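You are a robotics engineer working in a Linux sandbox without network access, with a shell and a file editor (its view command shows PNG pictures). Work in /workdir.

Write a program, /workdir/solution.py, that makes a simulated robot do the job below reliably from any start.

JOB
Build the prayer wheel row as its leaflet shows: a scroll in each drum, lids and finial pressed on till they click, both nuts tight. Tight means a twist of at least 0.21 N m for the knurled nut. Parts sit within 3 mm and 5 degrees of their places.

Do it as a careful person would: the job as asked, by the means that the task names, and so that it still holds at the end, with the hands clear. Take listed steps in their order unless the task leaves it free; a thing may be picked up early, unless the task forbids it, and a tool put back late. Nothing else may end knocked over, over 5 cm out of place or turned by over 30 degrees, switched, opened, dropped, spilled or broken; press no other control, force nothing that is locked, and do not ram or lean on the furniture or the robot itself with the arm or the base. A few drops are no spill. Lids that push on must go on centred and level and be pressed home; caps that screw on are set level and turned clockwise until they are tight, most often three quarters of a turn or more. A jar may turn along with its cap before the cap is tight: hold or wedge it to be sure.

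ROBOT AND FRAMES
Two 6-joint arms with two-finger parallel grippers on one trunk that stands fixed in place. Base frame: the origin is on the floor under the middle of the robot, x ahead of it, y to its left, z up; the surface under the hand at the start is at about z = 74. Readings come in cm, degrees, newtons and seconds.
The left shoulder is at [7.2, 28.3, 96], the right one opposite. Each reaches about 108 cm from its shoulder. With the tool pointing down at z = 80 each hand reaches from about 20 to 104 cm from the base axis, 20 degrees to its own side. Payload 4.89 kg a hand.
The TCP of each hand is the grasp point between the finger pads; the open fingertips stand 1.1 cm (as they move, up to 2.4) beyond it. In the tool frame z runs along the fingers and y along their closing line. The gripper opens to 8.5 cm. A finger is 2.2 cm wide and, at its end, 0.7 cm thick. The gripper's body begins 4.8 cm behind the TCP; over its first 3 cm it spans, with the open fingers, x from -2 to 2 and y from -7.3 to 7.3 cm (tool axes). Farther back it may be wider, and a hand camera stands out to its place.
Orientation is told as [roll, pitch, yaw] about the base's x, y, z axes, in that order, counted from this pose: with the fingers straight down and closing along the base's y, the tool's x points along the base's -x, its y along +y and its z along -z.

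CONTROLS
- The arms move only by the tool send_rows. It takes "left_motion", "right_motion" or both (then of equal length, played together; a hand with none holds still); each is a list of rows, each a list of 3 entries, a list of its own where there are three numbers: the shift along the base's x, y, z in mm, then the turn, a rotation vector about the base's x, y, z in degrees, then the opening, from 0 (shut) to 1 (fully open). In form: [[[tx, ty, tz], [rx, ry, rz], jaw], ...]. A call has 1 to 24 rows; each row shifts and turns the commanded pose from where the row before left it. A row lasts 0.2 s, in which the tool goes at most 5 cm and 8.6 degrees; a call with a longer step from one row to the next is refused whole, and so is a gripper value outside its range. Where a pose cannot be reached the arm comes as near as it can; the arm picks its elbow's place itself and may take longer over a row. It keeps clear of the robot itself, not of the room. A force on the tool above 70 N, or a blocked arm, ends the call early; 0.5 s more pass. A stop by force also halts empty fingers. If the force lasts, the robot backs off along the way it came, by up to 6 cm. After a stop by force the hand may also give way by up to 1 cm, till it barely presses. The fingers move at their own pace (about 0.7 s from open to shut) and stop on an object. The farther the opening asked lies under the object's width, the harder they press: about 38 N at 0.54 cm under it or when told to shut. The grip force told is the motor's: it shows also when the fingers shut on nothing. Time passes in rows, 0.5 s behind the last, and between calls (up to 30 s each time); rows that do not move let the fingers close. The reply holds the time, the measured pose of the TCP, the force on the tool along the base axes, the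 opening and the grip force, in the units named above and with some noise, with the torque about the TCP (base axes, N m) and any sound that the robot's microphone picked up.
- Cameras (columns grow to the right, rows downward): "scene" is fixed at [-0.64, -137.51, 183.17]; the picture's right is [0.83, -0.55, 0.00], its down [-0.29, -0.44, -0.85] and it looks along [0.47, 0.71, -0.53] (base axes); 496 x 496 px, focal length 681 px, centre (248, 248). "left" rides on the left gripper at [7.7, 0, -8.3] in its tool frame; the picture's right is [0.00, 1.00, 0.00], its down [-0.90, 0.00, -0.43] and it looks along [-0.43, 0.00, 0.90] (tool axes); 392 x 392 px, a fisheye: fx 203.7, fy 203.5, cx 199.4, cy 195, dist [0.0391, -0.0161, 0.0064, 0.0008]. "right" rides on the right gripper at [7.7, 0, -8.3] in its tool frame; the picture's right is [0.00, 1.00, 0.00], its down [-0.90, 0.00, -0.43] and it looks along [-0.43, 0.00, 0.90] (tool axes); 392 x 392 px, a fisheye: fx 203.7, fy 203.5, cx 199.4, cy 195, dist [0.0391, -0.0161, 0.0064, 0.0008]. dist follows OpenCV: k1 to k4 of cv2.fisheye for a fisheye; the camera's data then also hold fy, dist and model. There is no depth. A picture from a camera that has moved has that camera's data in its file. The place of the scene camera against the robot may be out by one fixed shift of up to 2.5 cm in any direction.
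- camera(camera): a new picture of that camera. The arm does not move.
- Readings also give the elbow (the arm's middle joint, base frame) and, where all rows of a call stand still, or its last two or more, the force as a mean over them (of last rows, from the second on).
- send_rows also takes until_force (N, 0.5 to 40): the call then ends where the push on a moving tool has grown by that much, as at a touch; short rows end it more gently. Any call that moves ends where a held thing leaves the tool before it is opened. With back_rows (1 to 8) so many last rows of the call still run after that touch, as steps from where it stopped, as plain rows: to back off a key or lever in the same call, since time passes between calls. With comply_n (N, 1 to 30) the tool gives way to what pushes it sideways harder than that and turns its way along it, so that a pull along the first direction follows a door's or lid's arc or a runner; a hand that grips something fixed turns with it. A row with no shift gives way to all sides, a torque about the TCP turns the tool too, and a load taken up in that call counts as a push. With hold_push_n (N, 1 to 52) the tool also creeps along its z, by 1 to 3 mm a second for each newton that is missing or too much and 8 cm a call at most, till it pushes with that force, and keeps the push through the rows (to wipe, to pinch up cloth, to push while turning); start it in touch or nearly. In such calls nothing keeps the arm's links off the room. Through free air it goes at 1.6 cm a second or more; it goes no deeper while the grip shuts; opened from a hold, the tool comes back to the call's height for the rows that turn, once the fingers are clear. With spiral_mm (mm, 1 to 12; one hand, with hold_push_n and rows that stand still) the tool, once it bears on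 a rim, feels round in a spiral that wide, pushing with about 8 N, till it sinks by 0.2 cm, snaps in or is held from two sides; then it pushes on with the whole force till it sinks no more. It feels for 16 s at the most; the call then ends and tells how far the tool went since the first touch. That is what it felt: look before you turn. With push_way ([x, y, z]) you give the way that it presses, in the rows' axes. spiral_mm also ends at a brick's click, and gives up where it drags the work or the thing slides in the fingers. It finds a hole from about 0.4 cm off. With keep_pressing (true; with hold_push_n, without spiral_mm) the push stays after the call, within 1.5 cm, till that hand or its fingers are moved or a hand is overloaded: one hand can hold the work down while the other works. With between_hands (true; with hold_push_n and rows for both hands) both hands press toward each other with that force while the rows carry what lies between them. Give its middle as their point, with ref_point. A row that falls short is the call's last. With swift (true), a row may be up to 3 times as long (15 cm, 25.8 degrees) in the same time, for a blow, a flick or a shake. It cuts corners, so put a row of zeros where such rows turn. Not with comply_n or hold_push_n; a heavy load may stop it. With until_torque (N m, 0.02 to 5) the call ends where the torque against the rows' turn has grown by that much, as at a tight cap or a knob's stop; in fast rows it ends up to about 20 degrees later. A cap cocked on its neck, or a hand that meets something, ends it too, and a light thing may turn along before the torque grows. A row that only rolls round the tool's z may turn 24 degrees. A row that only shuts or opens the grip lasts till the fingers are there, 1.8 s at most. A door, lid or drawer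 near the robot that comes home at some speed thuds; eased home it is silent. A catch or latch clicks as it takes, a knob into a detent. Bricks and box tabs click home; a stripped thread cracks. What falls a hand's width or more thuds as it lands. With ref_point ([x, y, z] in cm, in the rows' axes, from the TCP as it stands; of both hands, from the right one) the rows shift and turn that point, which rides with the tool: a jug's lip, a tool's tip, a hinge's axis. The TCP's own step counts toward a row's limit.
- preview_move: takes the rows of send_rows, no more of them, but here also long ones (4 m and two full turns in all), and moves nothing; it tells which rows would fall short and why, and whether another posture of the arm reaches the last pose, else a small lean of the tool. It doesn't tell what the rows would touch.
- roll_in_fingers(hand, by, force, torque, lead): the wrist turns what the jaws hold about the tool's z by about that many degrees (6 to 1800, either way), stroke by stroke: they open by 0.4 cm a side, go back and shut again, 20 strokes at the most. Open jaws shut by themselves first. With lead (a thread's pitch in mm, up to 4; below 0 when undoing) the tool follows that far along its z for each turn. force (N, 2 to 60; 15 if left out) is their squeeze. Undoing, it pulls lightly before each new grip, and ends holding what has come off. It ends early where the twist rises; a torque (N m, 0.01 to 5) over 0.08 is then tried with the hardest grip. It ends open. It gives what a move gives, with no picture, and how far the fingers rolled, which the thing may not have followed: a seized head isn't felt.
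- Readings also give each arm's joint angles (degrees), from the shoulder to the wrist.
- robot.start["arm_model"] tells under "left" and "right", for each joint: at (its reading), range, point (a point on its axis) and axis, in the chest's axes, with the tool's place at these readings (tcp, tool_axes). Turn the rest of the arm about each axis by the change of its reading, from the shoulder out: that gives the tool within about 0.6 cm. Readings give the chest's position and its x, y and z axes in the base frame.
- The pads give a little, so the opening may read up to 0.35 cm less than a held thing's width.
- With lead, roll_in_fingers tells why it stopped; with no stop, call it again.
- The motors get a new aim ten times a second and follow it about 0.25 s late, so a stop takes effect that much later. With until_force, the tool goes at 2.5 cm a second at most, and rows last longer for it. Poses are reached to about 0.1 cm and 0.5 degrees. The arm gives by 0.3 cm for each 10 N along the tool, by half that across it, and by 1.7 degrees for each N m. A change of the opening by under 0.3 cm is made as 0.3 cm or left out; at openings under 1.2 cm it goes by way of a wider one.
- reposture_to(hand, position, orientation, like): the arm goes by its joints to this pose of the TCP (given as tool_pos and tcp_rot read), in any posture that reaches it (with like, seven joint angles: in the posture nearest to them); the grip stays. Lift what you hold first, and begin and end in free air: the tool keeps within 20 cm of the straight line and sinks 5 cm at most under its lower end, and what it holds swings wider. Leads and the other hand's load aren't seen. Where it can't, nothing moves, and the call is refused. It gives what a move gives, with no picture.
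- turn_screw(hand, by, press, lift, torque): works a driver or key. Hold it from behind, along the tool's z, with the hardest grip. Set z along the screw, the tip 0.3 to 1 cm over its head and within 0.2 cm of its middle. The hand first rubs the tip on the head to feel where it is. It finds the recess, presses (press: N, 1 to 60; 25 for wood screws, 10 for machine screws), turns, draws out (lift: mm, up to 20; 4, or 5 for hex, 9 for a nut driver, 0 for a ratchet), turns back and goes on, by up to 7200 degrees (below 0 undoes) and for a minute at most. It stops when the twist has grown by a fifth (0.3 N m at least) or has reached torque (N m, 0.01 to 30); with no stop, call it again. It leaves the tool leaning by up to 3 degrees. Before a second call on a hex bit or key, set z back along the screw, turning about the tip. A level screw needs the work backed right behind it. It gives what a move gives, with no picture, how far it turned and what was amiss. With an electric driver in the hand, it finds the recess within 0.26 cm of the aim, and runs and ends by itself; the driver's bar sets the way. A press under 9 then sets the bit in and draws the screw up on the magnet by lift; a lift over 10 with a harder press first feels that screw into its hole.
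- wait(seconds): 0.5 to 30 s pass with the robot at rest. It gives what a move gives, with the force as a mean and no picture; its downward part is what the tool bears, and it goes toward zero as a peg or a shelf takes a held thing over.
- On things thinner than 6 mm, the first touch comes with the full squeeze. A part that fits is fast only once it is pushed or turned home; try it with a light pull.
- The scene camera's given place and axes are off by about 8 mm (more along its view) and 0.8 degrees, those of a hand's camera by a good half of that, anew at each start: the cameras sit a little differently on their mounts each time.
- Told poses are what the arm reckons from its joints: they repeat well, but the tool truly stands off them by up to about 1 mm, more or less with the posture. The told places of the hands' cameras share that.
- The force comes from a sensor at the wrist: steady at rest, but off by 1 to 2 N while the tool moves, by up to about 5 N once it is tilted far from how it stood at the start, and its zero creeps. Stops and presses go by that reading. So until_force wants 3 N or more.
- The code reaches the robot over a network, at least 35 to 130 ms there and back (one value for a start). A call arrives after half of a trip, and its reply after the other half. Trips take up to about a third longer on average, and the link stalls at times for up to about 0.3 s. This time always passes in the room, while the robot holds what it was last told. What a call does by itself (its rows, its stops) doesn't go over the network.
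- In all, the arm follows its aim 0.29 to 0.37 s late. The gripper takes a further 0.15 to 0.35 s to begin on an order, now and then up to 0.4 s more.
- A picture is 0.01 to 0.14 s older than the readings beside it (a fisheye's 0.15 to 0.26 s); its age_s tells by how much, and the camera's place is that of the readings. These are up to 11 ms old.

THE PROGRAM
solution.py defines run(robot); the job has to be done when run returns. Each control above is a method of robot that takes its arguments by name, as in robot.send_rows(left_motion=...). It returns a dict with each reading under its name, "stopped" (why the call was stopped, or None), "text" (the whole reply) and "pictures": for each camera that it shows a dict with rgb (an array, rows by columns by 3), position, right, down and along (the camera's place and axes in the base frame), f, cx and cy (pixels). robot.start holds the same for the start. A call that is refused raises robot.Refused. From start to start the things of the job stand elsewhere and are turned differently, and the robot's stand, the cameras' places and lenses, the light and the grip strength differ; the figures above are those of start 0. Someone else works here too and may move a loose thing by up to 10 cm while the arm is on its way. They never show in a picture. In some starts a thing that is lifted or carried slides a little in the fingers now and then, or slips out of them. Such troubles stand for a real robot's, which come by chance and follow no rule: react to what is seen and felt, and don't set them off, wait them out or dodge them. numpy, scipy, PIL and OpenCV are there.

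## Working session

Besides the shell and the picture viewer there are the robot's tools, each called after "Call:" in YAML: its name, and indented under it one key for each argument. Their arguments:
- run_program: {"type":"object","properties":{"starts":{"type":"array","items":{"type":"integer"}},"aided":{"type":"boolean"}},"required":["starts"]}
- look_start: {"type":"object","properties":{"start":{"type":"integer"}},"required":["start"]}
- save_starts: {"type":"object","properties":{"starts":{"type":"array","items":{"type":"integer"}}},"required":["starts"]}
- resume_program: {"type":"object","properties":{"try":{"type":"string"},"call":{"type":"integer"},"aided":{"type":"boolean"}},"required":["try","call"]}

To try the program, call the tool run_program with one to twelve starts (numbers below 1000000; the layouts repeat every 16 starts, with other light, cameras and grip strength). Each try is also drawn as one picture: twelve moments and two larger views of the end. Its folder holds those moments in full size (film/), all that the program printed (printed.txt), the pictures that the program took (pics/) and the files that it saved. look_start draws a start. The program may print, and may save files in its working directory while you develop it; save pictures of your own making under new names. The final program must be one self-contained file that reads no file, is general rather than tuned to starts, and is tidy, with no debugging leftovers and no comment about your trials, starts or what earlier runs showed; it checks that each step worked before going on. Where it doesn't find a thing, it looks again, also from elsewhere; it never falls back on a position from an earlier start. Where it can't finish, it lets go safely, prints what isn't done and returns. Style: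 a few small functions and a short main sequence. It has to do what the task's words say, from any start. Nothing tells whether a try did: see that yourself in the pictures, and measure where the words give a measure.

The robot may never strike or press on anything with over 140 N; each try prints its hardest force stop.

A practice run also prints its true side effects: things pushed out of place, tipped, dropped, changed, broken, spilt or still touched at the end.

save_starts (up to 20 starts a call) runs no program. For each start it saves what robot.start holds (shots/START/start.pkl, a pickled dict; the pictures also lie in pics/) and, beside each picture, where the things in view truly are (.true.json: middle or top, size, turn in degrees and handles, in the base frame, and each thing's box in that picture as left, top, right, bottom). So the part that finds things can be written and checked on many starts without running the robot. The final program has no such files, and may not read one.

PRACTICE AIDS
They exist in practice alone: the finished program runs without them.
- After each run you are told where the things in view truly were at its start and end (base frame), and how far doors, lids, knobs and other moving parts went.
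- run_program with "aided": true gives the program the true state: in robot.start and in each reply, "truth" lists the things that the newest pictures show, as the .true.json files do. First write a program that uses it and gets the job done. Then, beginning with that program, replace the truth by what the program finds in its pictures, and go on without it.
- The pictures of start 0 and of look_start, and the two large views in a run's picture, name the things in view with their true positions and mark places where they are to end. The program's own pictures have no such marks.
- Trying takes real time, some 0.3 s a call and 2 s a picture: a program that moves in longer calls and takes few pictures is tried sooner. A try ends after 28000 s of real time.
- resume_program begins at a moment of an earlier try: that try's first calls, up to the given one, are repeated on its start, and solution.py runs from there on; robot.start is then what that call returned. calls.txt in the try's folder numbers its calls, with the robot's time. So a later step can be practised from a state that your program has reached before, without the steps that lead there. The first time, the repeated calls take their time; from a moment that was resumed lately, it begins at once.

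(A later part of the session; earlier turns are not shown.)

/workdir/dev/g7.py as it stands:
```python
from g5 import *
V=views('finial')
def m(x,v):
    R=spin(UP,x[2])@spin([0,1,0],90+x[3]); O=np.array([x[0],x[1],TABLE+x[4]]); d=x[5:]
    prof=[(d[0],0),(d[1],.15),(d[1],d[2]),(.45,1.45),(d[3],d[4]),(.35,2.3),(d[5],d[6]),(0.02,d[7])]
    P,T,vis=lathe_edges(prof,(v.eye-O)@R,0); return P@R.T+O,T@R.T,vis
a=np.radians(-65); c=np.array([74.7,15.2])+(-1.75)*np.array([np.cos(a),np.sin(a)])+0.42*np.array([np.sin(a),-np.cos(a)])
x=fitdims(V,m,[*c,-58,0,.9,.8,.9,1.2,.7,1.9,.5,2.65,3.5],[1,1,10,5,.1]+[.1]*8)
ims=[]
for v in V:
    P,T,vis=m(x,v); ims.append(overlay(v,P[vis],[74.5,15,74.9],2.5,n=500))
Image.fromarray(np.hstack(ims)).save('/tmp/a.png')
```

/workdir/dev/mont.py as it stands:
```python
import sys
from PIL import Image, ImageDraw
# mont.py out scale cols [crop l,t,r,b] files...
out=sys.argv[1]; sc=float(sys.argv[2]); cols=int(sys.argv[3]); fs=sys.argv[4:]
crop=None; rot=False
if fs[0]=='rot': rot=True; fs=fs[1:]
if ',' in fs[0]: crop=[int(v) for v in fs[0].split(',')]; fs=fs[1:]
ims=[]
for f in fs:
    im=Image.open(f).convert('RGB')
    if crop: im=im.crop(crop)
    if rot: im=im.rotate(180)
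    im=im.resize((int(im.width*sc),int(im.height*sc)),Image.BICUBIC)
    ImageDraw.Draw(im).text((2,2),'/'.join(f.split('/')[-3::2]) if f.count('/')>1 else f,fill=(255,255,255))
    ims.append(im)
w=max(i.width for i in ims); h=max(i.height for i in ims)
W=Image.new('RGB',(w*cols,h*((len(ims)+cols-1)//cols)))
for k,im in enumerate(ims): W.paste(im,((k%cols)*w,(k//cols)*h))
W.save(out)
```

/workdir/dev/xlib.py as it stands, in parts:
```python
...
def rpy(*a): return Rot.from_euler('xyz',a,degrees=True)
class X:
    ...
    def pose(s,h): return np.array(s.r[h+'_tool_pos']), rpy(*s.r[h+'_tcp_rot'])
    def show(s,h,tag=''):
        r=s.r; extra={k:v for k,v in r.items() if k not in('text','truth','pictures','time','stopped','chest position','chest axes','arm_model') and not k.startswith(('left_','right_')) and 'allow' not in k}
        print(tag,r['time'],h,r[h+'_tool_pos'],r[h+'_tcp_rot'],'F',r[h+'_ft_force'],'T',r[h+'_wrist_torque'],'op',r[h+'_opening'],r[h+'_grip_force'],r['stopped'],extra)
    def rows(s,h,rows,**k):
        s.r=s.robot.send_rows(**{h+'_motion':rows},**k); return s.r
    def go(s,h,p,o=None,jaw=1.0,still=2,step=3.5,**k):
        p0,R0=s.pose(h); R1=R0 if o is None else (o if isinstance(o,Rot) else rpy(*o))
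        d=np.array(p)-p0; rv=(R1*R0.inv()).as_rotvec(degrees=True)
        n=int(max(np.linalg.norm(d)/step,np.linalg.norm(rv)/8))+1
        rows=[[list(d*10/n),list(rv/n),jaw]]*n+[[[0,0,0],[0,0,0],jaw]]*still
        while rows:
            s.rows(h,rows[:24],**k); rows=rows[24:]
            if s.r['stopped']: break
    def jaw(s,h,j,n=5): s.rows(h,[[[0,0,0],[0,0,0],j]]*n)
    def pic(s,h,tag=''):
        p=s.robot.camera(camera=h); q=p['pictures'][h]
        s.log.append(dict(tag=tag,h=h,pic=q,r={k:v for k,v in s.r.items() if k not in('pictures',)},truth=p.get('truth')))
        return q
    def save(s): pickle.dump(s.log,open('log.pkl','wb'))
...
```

View /tmp/a.png

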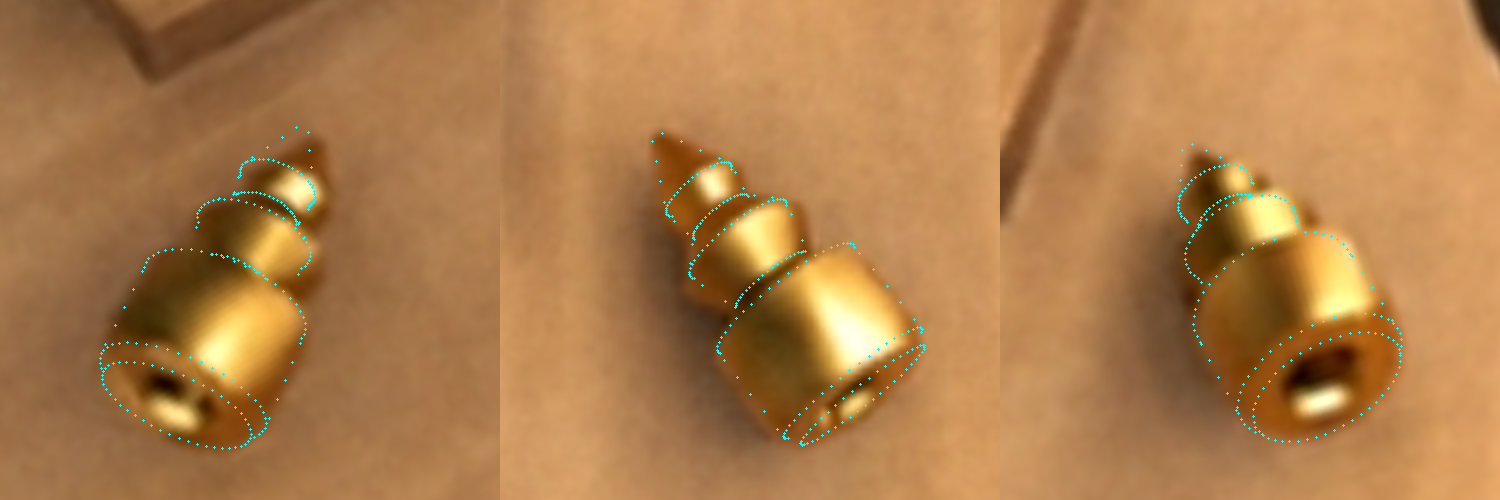

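```bash
cd /workdir; grep -vE "^(left_|right_|chest|time|right joints|the right|stopped)" runs/006_start3/printed.txt | sed -e 's/stopped in row/STOP/; s/(right hand).*{.*the right tool/ tool/; s/(right hand).*//; s/T \[[^]]*\]//' | cut -c1-200; cd dev; sed -i 's/-58,0,.9,.8/-60,12,.9,.8/' g7.py; python3 g7.py; P=../runs/006_start3/pics; python3 mont.py /tmp/b.png 1 4 rot $(ls $P/*_right.png | sed -n '2p;4p;7,12p')
```

```text
jaw0.00 9.0 right [69.97, -45.04, 78.08] [0.0, 0.1, 0.0] F [0.0, -0.6, 0.4]  op 0.0 32.3 None {}
touch 11.9 right [70.0, -45.06, 76.3] [0.0, 0.1, 0.0] F [-0.1, 0.0, 1.2]  op 0.0 32.4 STOP 11 
jaw0.20 15.0 right [69.99, -45.04, 78.04] [0.0, 0.1, 0.0] F [-0.5, -0.1, -0.1]  op 1.66 0.0 None {}
touch 17.7 right [69.97, -45.0, 76.32] [0.0, 0.1, 0.1] F [-0.5, 0.0, 1.1]  op 1.66 0.4 STOP 10 
jaw0.33 20.8 right [69.98, -45.02, 78.0] [0.0, -0.1, 0.1] F [-0.3, -0.6, -0.3]  op 2.82 0.2 None {}
touch 23.6 right [69.99, -45.02, 76.28] [0.0, -0.1, 0.1] F [0.2, -0.3, 1.4]  op 2.82 0.3 STOP 11 
jaw0.60 26.7 right [69.98, -45.02, 78.02] [0.0, -0.1, 0.1] F [0.1, 0.0, 0.5]  op 5.09 0.1 None {}
touch 29.9 right [70.01, -45.09, 76.0] [0.0, -0.1, 0.0] F [0.0, -0.5, 1.6]  op 5.09 0.2 STOP 13 
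jaw1.00 33.1 right [70.02, -45.06, 78.03] [0.3, 0.3, 0.1] F [-0.1, -0.2, 0.5]  op 8.48 0.1 None {}
touch 37.2 right [70.06, -45.07, 75.03] [0.2, 0.3, 0.1] F [0.0, -0.1, 1.9]  op 8.51 1.1 STOP 18 
at 45.3 right [67.2, -7.8, 76.5] [0.0, 0.0, 70.1] F [-0.2, -0.8, 0.9]  op 5.09 0.1 None {}
shut 47.8 right [67.19, -7.8, 76.51] [0.0, 0.0, 70.1] F [0.3, -0.9, 0.7]  op 2.75 39.7 None {}
up 49.1 right [67.2, -7.78, 77.52] [0.0, 0.0, 70.1] F [0.2, -0.3, -0.7]  op 2.75 39.8 None {}
over 54.7 right [83.11, -1.99, 89.37] [0.0, 0.0, 70.1] F [-0.1, 0.0, 0.1]  op 2.75 39.4 None {}
down 56.8 right [83.08, -2.02, 88.5] [0.0, 0.0, 70.1] F [-0.7, -0.9, -0.7]  op 2.75 39.7 STOP 7 
spiral 67.5 right [82.92, -2.21, 81.39] [-0.3, -0.4, 69.7] F [0.3, -0.3, 0.2]  op 2.59 40.2 STOP 4  tool went since the first touch': [-0.18, -0.23, 0.0], 'stopped in row 4 
open 70.7 right [82.94, -2.2, 81.67] [-0.3, -0.3, 69.7] F [-0.1, -0.6, 0.4]  op 4.32 0.1 None {}
at 78.5 right [66.95, -16.98, 76.56] [-0.2, 0.0, 70.2] F [0.0, -0.8, 0.4]  op 5.12 0.0 None {}
shut 80.9 right [66.95, -16.98, 76.57] [-0.2, 0.0, 70.2] F [0.4, -0.9, 0.5]  op 2.75 39.7 None {}
up 82.3 right [66.82, -17.02, 77.54] [-0.2, 0.0, 70.2] F [-0.1, -0.8, -0.1]  op 2.75 39.7 None {}
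over 88.3 right [83.15, 5.01, 89.34] [0.3, -0.3, 70.2] F [0.0, -0.3, -0.2]  op 2.75 40.0 None {}
down 90.2 right [83.12, 5.0, 88.6] [0.3, -0.2, 70.2] F [-0.2, -0.9, 0.1]  op 2.75 39.3 STOP 6 
spiral 100.9 right [82.96, 4.74, 81.38] [0.1, -0.5, 70.3] F [1.3, 1.0, 1.7]  op 2.59 39.7 STOP 4  tool went since the first touch': [-0.17, -0.22, 0.0], 'stopped in row 4 
open 103.9 right [82.96, 4.74, 81.66] [0.1, -0.4, 70.3] F [0.2, 0.1, 0.1]  op 4.32 0.1 None {}
at 112.0 right [65.57, -25.39, 76.45] [0.1, 0.1, 69.8] F [0.2, -0.8, 0.7]  op 5.12 0.0 None {}
shut 114.4 right [65.57, -25.4, 76.47] [0.1, 0.1, 69.8] F [0.0, -0.5, 1.1]  op 2.72 40.1 None {}
up 115.8 right [65.61, -25.3, 77.51] [0.1, 0.1, 69.8] F [-0.1, -0.5, -0.4]  op 2.72 39.6 None {}
over 121.8 right [83.31, -8.99, 89.33] [0.2, -0.1, 69.7] F [0.0, -0.3, 0.6]  op 2.72 39.6 None {}
down 123.7 right [83.3, -8.96, 88.68] [0.2, -0.1, 69.7] F [-1.2, -0.3, 0.7]  op 2.59 39.8 STOP 6 
spiral 130.6 right [83.1, -8.92, 81.39] [0.0, -0.1, 69.7] F [0.3, -0.7, 1.3]  op 2.59 39.7 STOP 4  tool went since the first touch': [-0.16, 0.04, -7.29], 'stopped in row 4 
open 133.6 right [83.1, -8.93, 81.68] [0.0, -0.1, 69.7] F [0.1, -0.6, 0.4]  op 4.19 0.1 None {}
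[ 73.495  16.523 -56.617  10.31    1.046   0.775   0.874   1.131   0.743   1.918   0.461   2.352   3.544] n 492 med 0.34
```

View /tmp/b.png

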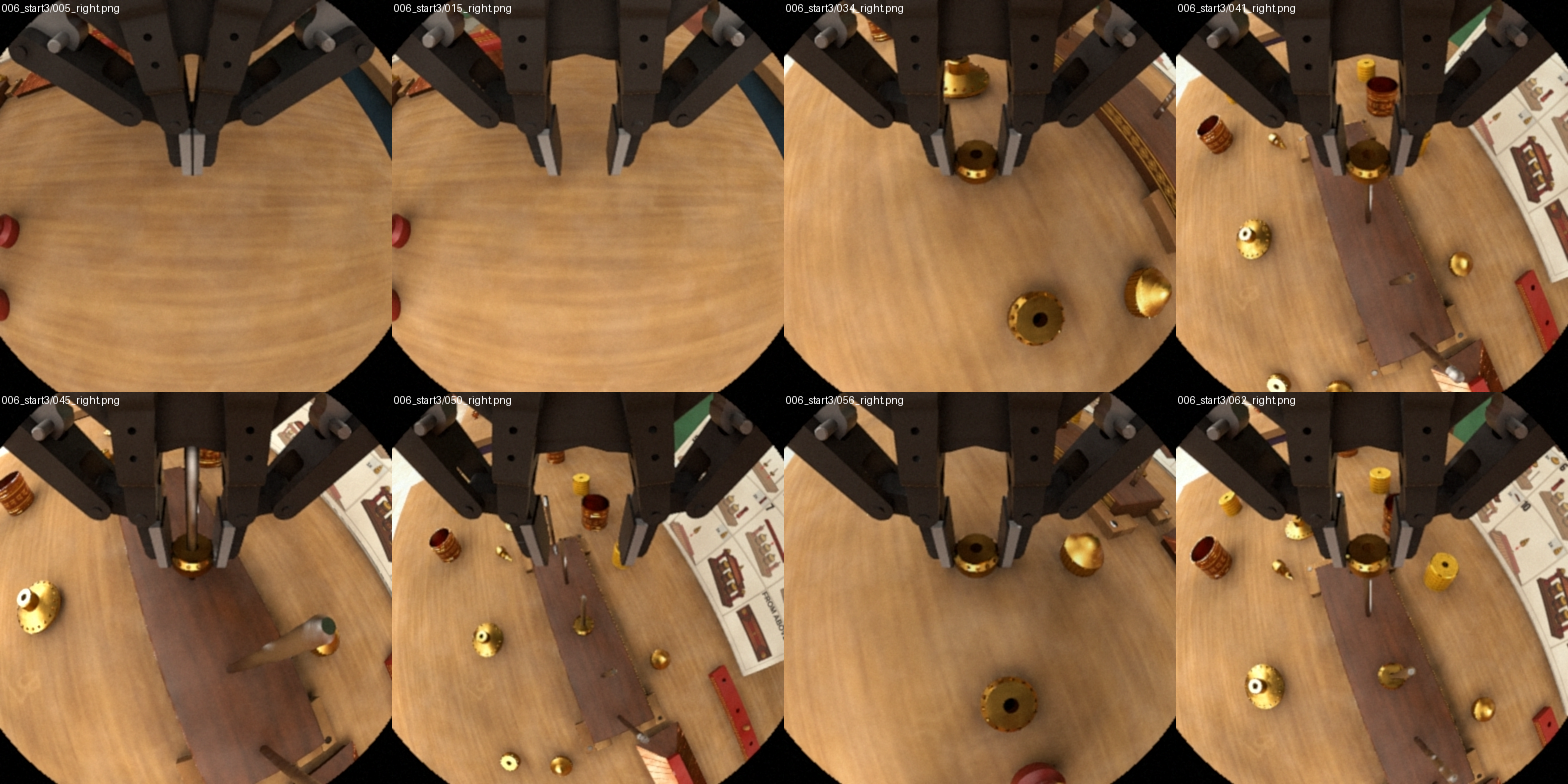

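```bash
cd /workdir; python3 - <<'E'
s=open('dev/xlib.py').read()
s=s.replace("""print(tag,r['time'],h,r[h+'_tool_pos'],r[h+'_tcp_rot'],'F',r[h+'_ft_force'],'T',r[h+'_wrist_torque'],'op',r[h+'_opening'],r[h+'_grip_force'],r['stopped'],extra)""",
"""extra={k:v for k,v in extra.items() if not k.startswith('stopped')}
        print(tag,r['time'],h[0],r[h+'_tool_pos'],r[h+'_tcp_rot'],'F',r.get(h+'_mean force',r[h+'_ft_force']),'op',r[h+'_opening'],r[h+'_grip_force'],(r['stopped'] or '').replace('stopped in row','STOP').replace('the force on the tool changed by as much as was asked','force').split(';')[0],extra or '')""")
s+='''
    def pick(s,h,P,z,yaw,op=0.6,j=0.0,hi=97):
        s.go(h,[*P,hi],[0,0,yaw],jaw=op,still=0); s.go(h,[*P,z+2],[0,0,yaw],jaw=op); s.go(h,[*P,z],[0,0,yaw],jaw=op)
        s.jaw(h,j,3); s.show(h,'shut'); s.pic(h,'held'); s.go(h,[*P,hi],jaw=j,still=0)
    def down(s,h,cm,j,f=5,tag='down'):
        n=min(24,int(cm*10/2.5)+1); s.rows(h,[[[0,0,-cm*10/n],[0,0,0],j]]*n,until_force=f); s.show(h,tag); return s.r['stopped']
    def spiral(s,h,j,f=8,mm=4):
        s.rows(h,[[[0,0,0],[0,0,0],j]]*4,hold_push_n=f,spiral_mm=mm); s.show(h,'spiral')
    def over(s,h,T,z,yaw,j,hi=97):
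        s.go(h,[*T,hi],[0,0,yaw],jaw=j,still=0); s.go(h,[*T,z+.5],[0,0,yaw],jaw=j); s.go(h,[*T,z],[0,0,yaw],jaw=j); s.show(h,'over'); s.pic(h,'over')
    def leave(s,h,op,hi=97):
        s.jaw(h,op,3); s.show(h,'open'); p,_=s.pose(h); s.go(h,[p[0],p[1],hi],jaw=op); s.pic(h,'done')
'''
open('dev/xlib.py','w').write(s)
E
cat > dev/e4.py <<'E'
def run(robot):
    x=X(robot); h='left'; B=np.array([83.0,-2.03])
    x.go('right',[45,-50,110],[0,0,0])
    T=B+[0,7]
    x.pick(h,[63.13,20.99],79.3,-60,op=0.9,j=0.5)
    x.over(h,T,92,-80,0.5); 
    if x.down(h,2,0.5): x.spiral(h,0.5)
    x.down(h,8,0.5); x.pic(h,'in'); x.leave(h,0.8)
    x.pick(h,[65.13,34.48],78.9,-60,op=0.7,j=0.37)
    x.over(h,T,91.6,-80,0.37); 
    if x.down(h,2,0.37): x.spiral(h,0.37)
    x.down(h,8,0.37); x.pic(h,'in'); x.rows(h,[[[0,0,3],[0,0,0],.37]]); x.leave(h,0.55)
    x.pick(h,[68.9,1.0],78.0,-60,op=0.5,j=0)
    x.over(h,T,90.8,-80,0); 
    if x.down(h,2,0): x.spiral(h,0)
    x.down(h,4,0); x.pic(h,'in')
    for f in (10,20,30,45):
        x.rows(h,[[[0,0,0],[0,0,0],0]]*8,hold_push_n=f); x.show(h,'press%d'%f)
    x.pic(h,'in'); x.leave(h,0.4)
    x.go(h,[45,50,110],[0,0,0]); h='right'
    for P,dy in (([59.6,-30.5],-12.8),([65.4,-30.3],12.8)):
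        T=B+[0,dy]
        x.pick(h,P,82.5,10,op=0.55,j=0,hi=100)
        x.over(h,T,97,70,0,hi=100)
        if x.down(h,2,0): x.spiral(h,0)
        x.down(h,12,0); x.pic(h,'in'); x.leave(h,0.5,hi=100)
        break
    x.save()
E
cat dev/xlib.py dev/e4.py > solution.py; tail -2 runs/006_start3/calls.txt
```

```text
72 135.4 s send_rows
73 135.5 s camera
```

Call:
resume_program:
  try: "006_start3"
  call: 73

```text
start 3: the program ran to its end; ended at 259 s after 72 calls; force stops 0; side effects: none; picture: runs/007_start3/film.png
truly, at the start (base frame, cm): bearing collar middle [67.2, -7.8, 74.6], turned 152.0 degrees; copper drum middle [63.1, 21.0, 76.6], turned -73.0 degrees; prayer scroll middle [93.5, 7.1, 75.9], turned -44.0 degrees; bearing collar middle [66.9, -17.0, 74.6], turned 152.0 degrees; copper drum middle [92.2, 17.0, 76.6], turned -155.0 degrees; prayer scroll middle [93.3, 27.5, 75.9], turned 14.0 degrees; bearing collar middle [65.6, -25.4, 74.6], turned 13.0 degrees; copper drum middle [91.9, 44.2, 76.6], turned 95.0 degrees; prayer scroll middle [65.1, 34.5, 75.9], turned 147.0 degrees; turned post middle [59.6, -30.5, 78.5], turned -151.0 degrees; turned post middle [65.4, -30.3, 78.5], turned -175.0 degrees; top beam middle [100.3, -30.7, 75.1], turned -87.0 degrees; ridged roof middle [87.6, -30.0, 76.2], turned -86.0 degrees; drum lid middle [80.9, 37.4, 75.4], turned -176.0 degrees; drum lid middle [68.9, 1.0, 75.4], turned -135.0 degrees; drum lid middle [78.1, 22.3, 75.4], turned 72.0 degrees
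truly, at the end (base frame, cm): bearing collar middle [83.0, -2.0, 77.0], turned 137.0 degrees; copper drum middle [83.1, 5.0, 80.2], turned -95.0 degrees; prayer scroll middle [93.5, 7.1, 75.9], turned -44.0 degrees; copper drum middle [92.2, 17.0, 76.6], turned -155.0 degrees; prayer scroll middle [93.3, 27.5, 75.9], turned 14.0 degrees; bearing collar middle [83.0, -9.1, 77.0], turned 10.0 degrees; copper drum middle [91.9, 44.2, 76.6], turned 95.0 degrees; prayer scroll middle [83.1, 5.1, 80.1], turned 126.0 degrees; turned post middle [83.0, -14.9, 80.9], turned -87.0 degrees; turned post middle [65.4, -30.3, 78.5], turned -175.0 degrees; top beam middle [100.3, -30.7, 75.1], turned -87.0 degrees; ridged roof middle [87.6, -30.0, 76.2], turned -86.0 degrees; drum lid middle [80.9, 37.4, 75.4], turned -176.0 degrees; drum lid middle [67.3, 10.0, 75.4], turned -144.0 degrees; drum lid middle [78.1, 22.3, 75.4], turned 72.0 degrees; knurled nut middle [73.5, -19.2, 75.2], turned -114.0 degrees
shut 150.3 l [63.11, 20.99, 79.27] [-0.1, 0.1, -60.0] F [0.97, 0.58, 0.85] op 4.93 23.4  
over 157.3 l [83.0, 4.99, 91.97] [0.1, -0.1, -79.7] F [0.19, 0.81, -1.25] op 4.93 23.6  
down 159.8 l [83.03, 4.94, 90.03] [0.1, -0.1, -79.7] F [0.9, -0.4, -1.9] op 4.86 23.1  
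down 165.2 l [83.0, 4.94, 82.87] [0.1, -0.1, -79.7] F [0.9, 0.4, -0.8] op 4.86 23.7 STOP 24 (left hand): force 
open 166.9 l [83.0, 4.93, 82.87] [0.1, -0.1, -79.8] F [1.17, 0.27, 0.87] op 6.88 0.1  
shut 177.0 l [65.11, 34.53, 78.92] [0.1, 0.4, -60.3] F [0.58, 0.67, -0.03] op 3.49 18.7  
over 184.3 l [83.04, 5.04, 91.64] [-0.1, 0.0, -80.3] F [0.36, -0.12, 0.27] op 3.49 18.4  
down 186.9 l [83.01, 4.99, 89.66] [-0.2, 0.1, -80.3] F [0.4, -0.8, 0.4] op 3.49 19.2  
down 190.8 l [83.03, 4.98, 85.06] [-0.1, 0.0, -80.3] F [-0.1, 1.0, 1.4] op 3.49 19.2 STOP 17 (left hand): force 
open 193.4 l [82.99, 5.01, 85.34] [-0.1, 0.0, -80.3] F [0.04, 0.47, -0.55] op 4.74 0.0  
shut 202.2 l [68.92, 0.99, 78.09] [-0.1, 0.1, -60.2] F [0.65, 0.45, 0.51] op 0.0 30.4  
over 208.8 l [83.01, 5.01, 90.84] [0.1, 0.1, -80.0] F [0.92, 0.28, 0.8] op 0.0 30.6  
down 211.3 l [83.01, 4.95, 88.8] [0.1, 0.1, -80.0] F [0.0, 0.0, 1.5] op 0.0 30.9  
down 212.7 l [83.0, 4.96, 88.61] [0.1, 0.1, -80.0] F [-0.4, 0.2, 1.4] op 0.0 30.5 STOP 4 (left hand): force 
press10 215.1 l [83.0, 4.96, 88.61] [0.2, 0.1, -80.0] F [-1.45, 0.96, 8.8] op 0.0 30.0  
press20 217.3 l [83.0, 4.96, 88.6] [0.4, 0.0, -80.0] F [-3.61, 1.93, 18.7] op 0.0 29.7  
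press30 219.6 l [83.0, 4.96, 88.6] [0.6, 0.0, -80.0] F [-5.9, 2.91, 28.86] op 0.0 30.0  
press45 221.9 l [83.01, 4.96, 88.59] [0.8, -0.1, -80.0] F [-8.75, 4.1, 42.89] op 0.0 29.5  
open 224.5 l [83.17, 4.98, 88.65] [0.8, -0.1, -80.0] F [-0.38, 0.52, 1.15] op 3.39 0.1  
shut 238.6 r [59.52, -30.5, 82.54] [0.1, 0.0, 10.0] F [0.17, -0.43, 0.7] op 2.43 39.8  
over 247.0 r [82.98, -14.87, 97.0] [0.3, 0.0, 70.1] F [-0.22, -0.34, 0.35] op 2.43 39.9  
down 249.6 r [83.02, -14.83, 95.01] [0.3, 0.0, 70.1] F [0.1, -0.8, 0.5] op 2.43 39.5  
down 254.6 r [83.01, -14.91, 84.9] [0.2, -0.1, 70.1] F [-0.2, -1.1, 1.9] op 2.43 39.8 STOP 22 (right hand): force 
open 256.4 r [83.06, -14.86, 84.91] [0.2, -0.1, 70.1] F [-0.2, -0.66, 1.03] op 4.22 0.1
```

```bash
cd /workdir; tail -1 runs/007_start3/calls.txt; cat > dev/e5.py <<'E'
def run(robot):
    x=X(robot); h='left'; B=np.array([83.0,-2.03])
    x.go('right',[45,-50,110],[0,0,0])
    T=B+[0,7]
    x.pick(h,[67.3,10.0],78.0,-60,op=0.5,j=0)
    x.over(h,T,90.8,-80,0); 
    if x.down(h,2,0): x.spiral(h,0)
    x.down(h,4,0); x.pic(h,'in')
    for f in (10,15,20,30,45):
        x.rows(h,[[[0,0,0],[0,0,0],0]]*8,hold_push_n=f); x.show(h,'press%d'%f)
    x.pic(h,'in'); x.leave(h,0.4)
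    x.go(h,[45,50,110],[0,0,0]); h='right'
    P=[65.4,-30.3]; o=[0,-22,20]
    x.go(h,[*P,100],o,jaw=.55); x.go(h,[*P,82.6],o,jaw=.55); x.jaw(h,0,3); x.show(h,'shut'); x.pic(h,'held'); x.go(h,[*P,100],jaw=0)
    T=B+[0.25,12.8]; o=[0,-22,35]
    x.go(h,[*T,99],o,jaw=0); x.go(h,[*T,97],o,jaw=0); x.show(h,'over'); x.pic(h,'over')
    if x.down(h,2,0):
        x.rows(h,[[[0,0,0],[0,0,0],0]]*4,hold_push_n=8,spiral_mm=4,push_way=[0,0,-1]); x.show(h,'spiral')
    x.pic(h,'in'); x.down(h,12,0); x.pic(h,'in'); x.leave(h,0.5,hi=100)
    # beam: tilted fetch
    P=[100.22,-30.72]; o=rpy(0,-10,3.4)*rpy(0,0,90)
    x.go(h,[90,-30,95],o,jaw=.6); x.go(h,[99,-30.8,82],o,jaw=.6); x.go(h,[99.9,-30.72,76.6],o,jaw=.6); x.show(h,'at'); x.jaw(h,0,3); x.show(h,'shut'); x.pic(h,'held')
    x.go(h,[99,-30.7,83],jaw=0); x.show(h,'up'); x.pic(h,'held'); x.go(h,[88,-30,93],[0,0,90],jaw=0); x.pic(h,'held')
    x.over(h,B,91,90,0,hi=94)
    if x.down(h,2,0): x.spiral(h,0)
    x.pic(h,'in'); x.down(h,3,0); x.pic(h,'in')
    x.save()
E
cat dev/xlib.py dev/e5.py > solution.py
```

```text
145 258.5 s camera
```

Call:
resume_program:
  try: "007_start3"
  call: 145

```text
start 3: the program ran to its end; ended at 352 s after 56 calls; force stops 0; side effects: pw beam is still touched; picture: runs/008_start3/film.png
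truly, at the start (base frame, cm): bearing collar middle [67.2, -7.8, 74.6], turned 152.0 degrees; copper drum middle [63.1, 21.0, 76.6], turned -73.0 degrees; prayer scroll middle [93.5, 7.1, 75.9], turned -44.0 degrees; bearing collar middle [66.9, -17.0, 74.6], turned 152.0 degrees; copper drum middle [92.2, 17.0, 76.6], turned -155.0 degrees; prayer scroll middle [93.3, 27.5, 75.9], turned 14.0 degrees; bearing collar middle [65.6, -25.4, 74.6], turned 13.0 degrees; copper drum middle [91.9, 44.2, 76.6], turned 95.0 degrees; prayer scroll middle [65.1, 34.5, 75.9], turned 147.0 degrees; turned post middle [59.6, -30.5, 78.5], turned -151.0 degrees; turned post middle [65.4, -30.3, 78.5], turned -175.0 degrees; top beam middle [100.3, -30.7, 75.1], turned -87.0 degrees; ridged roof middle [87.6, -30.0, 76.2], turned -86.0 degrees; drum lid middle [80.9, 37.4, 75.4], turned -176.0 degrees; drum lid middle [68.9, 1.0, 75.4], turned -135.0 degrees; drum lid middle [78.1, 22.3, 75.4], turned 72.0 degrees
truly, at the end (base frame, cm): bearing collar middle [83.0, -2.0, 77.0], turned 137.0 degrees; copper drum middle [83.2, 5.0, 80.2], turned -93.0 degrees; prayer scroll middle [93.5, 7.1, 75.9], turned -44.0 degrees; copper drum middle [92.2, 17.0, 76.6], turned -155.0 degrees; prayer scroll middle [93.3, 27.5, 75.9], turned 14.0 degrees; bearing collar middle [83.0, -9.1, 77.0], turned 10.0 degrees; copper drum middle [91.9, 44.2, 76.6], turned 95.0 degrees; turned post middle [83.0, -14.9, 80.9], turned -87.0 degrees; top beam middle [83.1, -2.0, 86.5], turned -90.0 degrees; ridged roof middle [87.6, -30.0, 76.2], turned -86.0 degrees; drum lid middle [80.9, 37.4, 75.4], turned -176.0 degrees; drum lid middle [83.2, 5.0, 83.6], turned -160.0 degrees; drum lid middle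 [78.1, 22.3, 75.4], turned 72.0 degrees; knurled nut middle [73.5, -19.2, 75.2], turned -114.0 degrees; knurled nut middle [91.5, -10.3, 75.2], turned -42.0 degrees; roof finial middle [74.4, 15.0, 74.7], turned -123.0 degrees
shut 271.3 l [67.29, 9.99, 78.04] [0.0, -0.1, -60.1] F [0.07, -0.05, 0.14] op 1.82 39.8  
over 277.6 l [83.02, 4.99, 90.82] [-0.1, -0.3, -80.0] F [0.15, 0.01, -0.13] op 1.82 39.6  
down 280.2 l [83.03, 4.97, 88.87] [-0.1, -0.3, -80.0] F [0.5, 0.0, 0.5] op 1.82 39.8  
down 283.4 l [83.06, 4.97, 86.35] [0.0, -0.3, -80.0] F [0.3, 0.4, 1.9] op 1.82 39.6 STOP 13 (left hand): force 
press10 285.8 l [83.04, 4.99, 86.34] [0.1, -0.4, -80.0] F [0.94, 0.55, 8.28] op 1.82 39.3  
press15 288.0 l [83.05, 5.0, 86.33] [0.2, -0.4, -80.0] F [0.74, 0.84, 13.94] op 1.82 40.1  
press20 290.3 l [83.06, 5.0, 86.2] [0.3, -0.5, -80.0] F [0.46, 0.89, 18.02] op 1.82 39.8  
press30 292.6 l [83.06, 4.97, 86.07] [0.4, -0.6, -80.0] F [-0.71, 1.51, 27.38] op 1.82 39.5  {'heard': 'snap'}
press45 294.8 l [83.07, 4.97, 86.04] [0.5, -0.6, -80.1] F [-4.77, 2.95, 42.46] op 1.82 40.0  
open 297.4 l [83.08, 4.99, 86.07] [0.3, -0.6, -80.1] F [0.84, 0.29, 0.75] op 3.46 0.1  
shut 310.9 r [65.39, -30.38, 82.62] [0.0, -22.1, 19.9] F [0.7, -0.25, 0.68] op 2.5 39.6  
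over 317.9 r [83.21, 10.76, 96.98] [0.0, -21.7, 34.9] F [0.86, 0.1, 0.28] op 2.5 40.1  
down 320.5 r [83.24, 10.82, 94.97] [0.0, -21.7, 34.9] F [1.1, -0.4, 0.4] op 2.5 39.1  
down 325.7 r [83.24, 10.83, 84.96] [-0.1, -21.7, 34.9] F [1.0, -0.1, 1.1] op 2.5 39.4 STOP 23 (right hand): force 
open 327.4 r [83.24, 10.83, 84.95] [-0.1, -21.7, 34.9] F [0.72, -0.2, 0.56] op 4.22 0.1  
at 336.6 r [99.89, -30.74, 76.57] [-10.0, 0.0, 93.5] F [0.53, -0.71, 0.04] op 5.15 0.1  
shut 338.5 r [99.88, -30.75, 76.77] [-10.0, 0.0, 93.5] F [-0.37, -0.53, 1.98] op 2.85 39.3  
up 340.0 r [99.02, -30.72, 82.83] [-10.0, 0.0, 93.5] F [0.05, -0.35, -0.56] op 2.85 39.8  
over 347.2 r [82.93, -2.01, 91.03] [-0.3, -0.1, 89.7] F [0.05, -0.41, -0.33] op 2.85 39.8  
down 349.8 r [82.98, -2.0, 88.97] [-0.3, -0.1, 89.8] F [-0.2, -0.3, -0.7] op 2.82 39.5  
down 351.8 r [83.03, -1.98, 88.14] [-0.3, -0.3, 89.7] F [0.4, -0.3, 0.3] op 2.82 39.6 STOP 7 (right hand): force
```

```bash
cd /workdir; tail -1 runs/008_start3/calls.txt; cat > dev/e6.py <<'E'
def run(robot):
    x=X(robot); h='right'; B=np.array([83.0,-2.03])
    x.leave(h,0.5)
    x.pick(h,[73.52,-19.19],76.55,0,op=0.55,j=0)
    T=B+[0,-12.82]
    x.over(h,T,91.5,60,0)
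    x.down(h,2.5,0,f=4); x.pic(h,'in')
    x.spiral(h,0,f=6,mm=3); x.pic(h,'in')
    for i in range(6):
        x.r=robot.roll_in_fingers(hand=h,by=360,force=20,torque=0.26,lead=1.0); x.show(h,'roll'); x.pic(h,'in')
        print([l for l in x.r['text'].split('\n') if not l.startswith(('left','right_','chest','time'))], x.r[h+'_wrist_torque'])
    x.leave(h,0.5)
    x.pick(h,[87.59,-30.0],78.85,93.7,op=0.5,j=0)
    x.over(h,B,93.5,90,0)
    x.down(h,3,0); x.pic(h,'in'); x.spiral(h,0); x.pic(h,'in')
    x.leave(h,0.5,hi=99)
    x.save()
E
cat dev/xlib.py dev/e6.py > solution.py
```

```text
201 351.9 s camera
```

Call:
resume_program:
  try: "008_start3"
  call: 201

```text
start 3: the program ran to its end; ended at 579 s after 49 calls; force stops 0; side effects: none; picture: runs/009_start3/film.png
truly, at the start (base frame, cm): bearing collar middle [67.2, -7.8, 74.6], turned 152.0 degrees; copper drum middle [63.1, 21.0, 76.6], turned -73.0 degrees; prayer scroll middle [93.5, 7.1, 75.9], turned -44.0 degrees; bearing collar middle [66.9, -17.0, 74.6], turned 152.0 degrees; copper drum middle [92.2, 17.0, 76.6], turned -155.0 degrees; prayer scroll middle [93.3, 27.5, 75.9], turned 14.0 degrees; bearing collar middle [65.6, -25.4, 74.6], turned 13.0 degrees; copper drum middle [91.9, 44.2, 76.6], turned 95.0 degrees; prayer scroll middle [65.1, 34.5, 75.9], turned 147.0 degrees; turned post middle [59.6, -30.5, 78.5], turned -151.0 degrees; turned post middle [65.4, -30.3, 78.5], turned -175.0 degrees; top beam middle [100.3, -30.7, 75.1], turned -87.0 degrees; ridged roof middle [87.6, -30.0, 76.2], turned -86.0 degrees; drum lid middle [80.9, 37.4, 75.4], turned -176.0 degrees; drum lid middle [68.9, 1.0, 75.4], turned -135.0 degrees; drum lid middle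 [78.1, 22.3, 75.4], turned 72.0 degrees
truly, at the end (base frame, cm): bearing collar middle [83.0, -2.0, 77.0], turned 137.0 degrees; copper drum middle [83.2, 5.0, 80.2], turned -93.0 degrees; prayer scroll middle [93.5, 7.1, 75.9], turned -44.0 degrees; copper drum middle [92.2, 17.0, 76.6], turned -155.0 degrees; prayer scroll middle [93.3, 27.5, 75.9], turned 14.0 degrees; bearing collar middle [83.0, -9.0, 77.0], turned 10.0 degrees; copper drum middle [91.9, 44.2, 76.6], turned 95.0 degrees; prayer scroll middle [83.1, 5.1, 80.1], turned 128.0 degrees; turned post middle [83.0, -14.9, 80.9], turned -87.0 degrees; turned post middle [83.1, 10.8, 80.9], turned -167.0 degrees; top beam middle [83.1, -2.0, 86.5], turned -90.0 degrees; ridged roof middle [87.6, -30.0, 76.2], turned -86.0 degrees; drum lid middle [80.9, 37.4, 75.4], turned -176.0 degrees; drum lid middle [83.2, 5.0, 83.6], turned -160.0 degrees; drum lid middle [78.1, 22.3, 75.4], turned 72.0 degrees; knurled nut middle [83.1, -14.8, 88.0], turned -52.0 degrees
open 353.6 r [83.05, -1.98, 88.12] [-0.3, -0.3, 89.7] F [0.32, -0.23, 0.35] op 4.22 0.1  
shut 364.0 r [73.55, -19.17, 76.55] [-0.2, 0.0, 0.2] F [-0.17, -0.87, 0.45] op 2.69 39.7  
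over 370.9 r [82.97, -14.81, 91.49] [-0.4, 0.2, 60.3] F [-0.29, -0.55, -0.19] op 2.69 39.8  
down 373.5 r [82.99, -14.82, 89.9] [-0.3, 0.2, 60.3] F [0.0, -0.4, 1.2] op 2.69 39.6 STOP 10 (right hand): force 
spiral 378.5 r [83.13, -14.78, 89.9] [-0.3, 0.4, 60.3] F [-0.01, -1.37, 5.6] op 2.69 39.8 STOP 4 (right hand): it sank and bears again, or is held from two sides {'the right tool went since the first touch': [0.14, 0.05, -0.01]}
roll 398.9 r [83.07, -14.9, 89.8] [-0.1, -0.7, -119.9] F [-0.05, -0.41, -0.01] op 4.13 0.1  {'fingers rolled': 360.0, 'strokes': 3}
['fingers rolled: 360.0', 'strokes: 3'] [0.06, 0.01, 0.02]
roll 428.4 r [83.09, -14.88, 89.68] [-0.6, -0.8, -120.2] F [0.01, -0.62, 0.09] op 4.13 0.0  {'fingers rolled': 360.0, 'strokes': 3}
['fingers rolled: 360.0', 'strokes: 3'] [0.09, 0.0, 0.01]
roll 457.7 r [83.14, -14.85, 89.6] [-0.9, -0.6, -120.1] F [-0.07, -0.6, -0.11] op 4.13 0.0  {'fingers rolled': 360.0, 'strokes': 3}
['fingers rolled: 360.0', 'strokes: 3'] [0.04, -0.01, 0.0]
roll 487.3 r [83.12, -14.88, 89.51] [-1.1, -0.3, -120.2] F [0.11, -0.62, 0.27] op 4.13 0.1  {'fingers rolled': 360.0, 'strokes': 3}
['fingers rolled: 360.0', 'strokes: 3'] [0.07, 0.03, 0.02]
roll 517.0 r [83.09, -14.89, 89.41] [-1.2, 0.0, -120.4] F [-0.05, -0.63, -0.07] op 4.13 0.1  {'fingers rolled': 360.0, 'strokes': 3}
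['fingers rolled: 360.0', 'strokes: 3'] [0.1, -0.05, 0.01]
roll 546.2 r [83.1, -14.87, 89.3] [-0.7, 0.3, -120.6] F [-0.1, -0.67, 0.03] op 4.13 0.1  {'fingers rolled': 360.0, 'strokes': 3}
['fingers rolled: 360.0', 'strokes: 3'] [0.11, -0.05, 0.0]
open 547.5 r [83.1, -14.87, 89.3] [-0.7, 0.3, -120.6] F [-0.07, -0.61, 0.05] op 4.13 0.2  
shut 554.9 r [84.7, -20.49, 96.87] [-1.3, 0.3, -169.6] F [-0.12, -0.49, 0.55] op 0.0 21.6  
over 558.9 r [87.21, -28.22, 97.0] [-1.5, -0.2, -175.4] F [0.1, -0.8, -0.3] op 0.0 21.2  {'right hand out of reach, approached as far as the arm can': 'row 1 (row 1: joint 6 at its end (1 is at the shoulder); short by 2.2 cm and 8.0 degrees)'}
down 562.2 r [87.22, -28.22, 94.0] [-1.6, -0.2, -175.4] F [0.1, -0.8, 0.3] op 0.0 21.4  
spiral 575.0 r [87.2, -28.06, 85.98] [-1.5, -0.2, -175.4] F [0.05, -0.71, 0.59] op 0.0 21.0  
open 576.9 r [87.2, -28.06, 85.98] [-1.6, -0.2, -175.4] F [-0.02, -0.71, 0.74] op 4.22 0.0
```

```bash
cd /workdir; grep -n roll runs/009_start3/calls.txt | tail -2; cat > dev/e7.py <<'E'
def run(robot):
    x=X(robot); h='right'; B=np.array([83.05,-2.02])
    for i in range(4):
        x.r=robot.roll_in_fingers(hand=h,by=720,force=20,torque=0.26,lead=1.0); x.show(h,'roll'); x.pic(h,'in')
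        print([l for l in x.r['text'].split('\n') if not l.startswith(('left','right_','chest','time'))], x.r[h+'_wrist_torque'])
        if x.r['fingers rolled']<700: break
    x.jaw(h,0,2); x.show(h,'shut')
    for i in range(8):
        x.rows(h,[[[0,0,0],[0,0,-2],0]]+[[[0,0,0],[0,0,0],0]]*2); print(x.r[h+'_tcp_rot'],x.r[h+'_wrist_torque'],x.r.get('heard'))
        if abs(x.r[h+'_wrist_torque'][2])>0.3: break
    x.leave(h,0.5); p,_=x.pose(h); x.go(h,p,[0,0,0],jaw=.5)
    x.pick(h,[87.59,-30.0],78.85,93.7,op=0.5,j=0)
    x.over(h,B,93.5,90,0)
    x.down(h,3,0); x.pic(h,'in'); x.spiral(h,0); x.pic(h,'in')
    x.leave(h,0.5,hi=99)
    x.save()
E
cat dev/xlib.py dev/e7.py > solution.py
```

```text
227:227 517.0 s roll_in_fingers
229:229 546.2 s roll_in_fingers
```

Call:
resume_program:
  try: "009_start3"
  call: 230

```text
start 3: the program ran to its end; ended at 617 s after 26 calls; force stops 0; side effects: none; picture: runs/010_start3/film.png
truly, at the start (base frame, cm): bearing collar middle [67.2, -7.8, 74.6], turned 152.0 degrees; copper drum middle [63.1, 21.0, 76.6], turned -73.0 degrees; prayer scroll middle [93.5, 7.1, 75.9], turned -44.0 degrees; bearing collar middle [66.9, -17.0, 74.6], turned 152.0 degrees; copper drum middle [92.2, 17.0, 76.6], turned -155.0 degrees; prayer scroll middle [93.3, 27.5, 75.9], turned 14.0 degrees; bearing collar middle [65.6, -25.4, 74.6], turned 13.0 degrees; copper drum middle [91.9, 44.2, 76.6], turned 95.0 degrees; prayer scroll middle [65.1, 34.5, 75.9], turned 147.0 degrees; turned post middle [59.6, -30.5, 78.5], turned -151.0 degrees; turned post middle [65.4, -30.3, 78.5], turned -175.0 degrees; top beam middle [100.3, -30.7, 75.1], turned -87.0 degrees; ridged roof middle [87.6, -30.0, 76.2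], turned -86.0 degrees; drum lid middle [80.9, 37.4, 75.4], turned -176.0 degrees; drum lid middle [68.9, 1.0, 75.4], turned -135.0 degrees; drum lid middle [78.1, 22.3, 75.4], turned 72.0 degrees
truly, at the end (base frame, cm): bearing collar middle [82.9, -1.9, 77.0], turned 137.0 degrees; copper drum middle [83.0, 5.1, 80.2], turned -93.0 degrees; prayer scroll middle [93.5, 7.1, 75.9], turned -44.0 degrees; copper drum middle [92.2, 17.0, 76.6], turned -155.0 degrees; prayer scroll middle [93.3, 27.5, 75.9], turned 14.0 degrees; bearing collar middle [83.0, -9.0, 77.0], turned 10.0 degrees; copper drum middle [91.9, 44.2, 76.6], turned 95.0 degrees; turned post middle [83.0, -14.8, 80.9], turned -87.0 degrees; turned post middle [82.9, 10.9, 80.9], turned -167.0 degrees; top beam middle [83.0, -1.9, 86.5], turned -90.0 degrees; ridged roof middle [82.9, -1.9, 89.0], turned -89.0 degrees; drum lid middle [80.9, 37.4, 75.4], turned -176.0 degrees; drum lid middle [83.0, 5.1, 83.6], turned -159.0 degrees; drum lid middle [78.1, 22.3, 75.4], turned 72.0 degrees; knurled nut middle [83.1, -14.7, 88.0], turned -61.0 degrees; knurled nut middle [91.5, -10.3, 75.2], turned -42.0 degrees
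roll 567.1 r [83.12, -14.85, 89.28] [0.9, -0.1, 52.6] F [-0.19, -0.68, -0.04] op 4.13 0.1 the twist at the wrist rose to the torque asked for {'fingers rolled': 0.0, 'strokes': 2}
['fingers rolled: 0.0', 'strokes: 2', 'stopped: the twist at the wrist rose to the torque asked for'] [0.07, -0.06, 0.01]
shut 568.8 r [83.12, -14.85, 89.28] [0.9, -0.1, 52.6] F [-0.17, -0.61, 0.05] op 2.72 39.5  
[0.7, -0.1, 51.2] [0.12, -0.08, 0.28] None
[0.9, -0.1, 49.6] [0.13, -0.05, 0.48] None
open 573.0 r [83.14, -14.83, 89.28] [0.8, -0.1, 48.6] F [-0.07, -0.88, -0.24] op 4.22 0.1  
shut 585.5 r [87.61, -30.05, 78.91] [0.3, 0.2, 93.6] F [0.29, -0.38, 0.52] op 1.6 39.6  
over 592.6 r [83.05, -2.05, 93.46] [-0.3, 0.0, 90.1] F [0.26, -0.46, -1.34] op 1.6 39.9  
down 595.4 r [83.06, -2.08, 91.7] [-0.3, 0.2, 90.2] F [-0.1, 0.4, 0.8] op 1.6 39.9 STOP 11 (right hand): force 
spiral 612.7 r [82.92, -1.95, 91.59] [-0.4, -0.1, 90.7] F [-1.11, -0.67, 6.16] op 1.6 39.5  {'the right tool went since the first touch': [-0.12, 0.12, -0.12]}
open 615.5 r [82.93, -1.95, 91.59] [-0.4, -0.1, 90.7] F [-0.1, -0.31, -0.12] op 4.22 0.0
```

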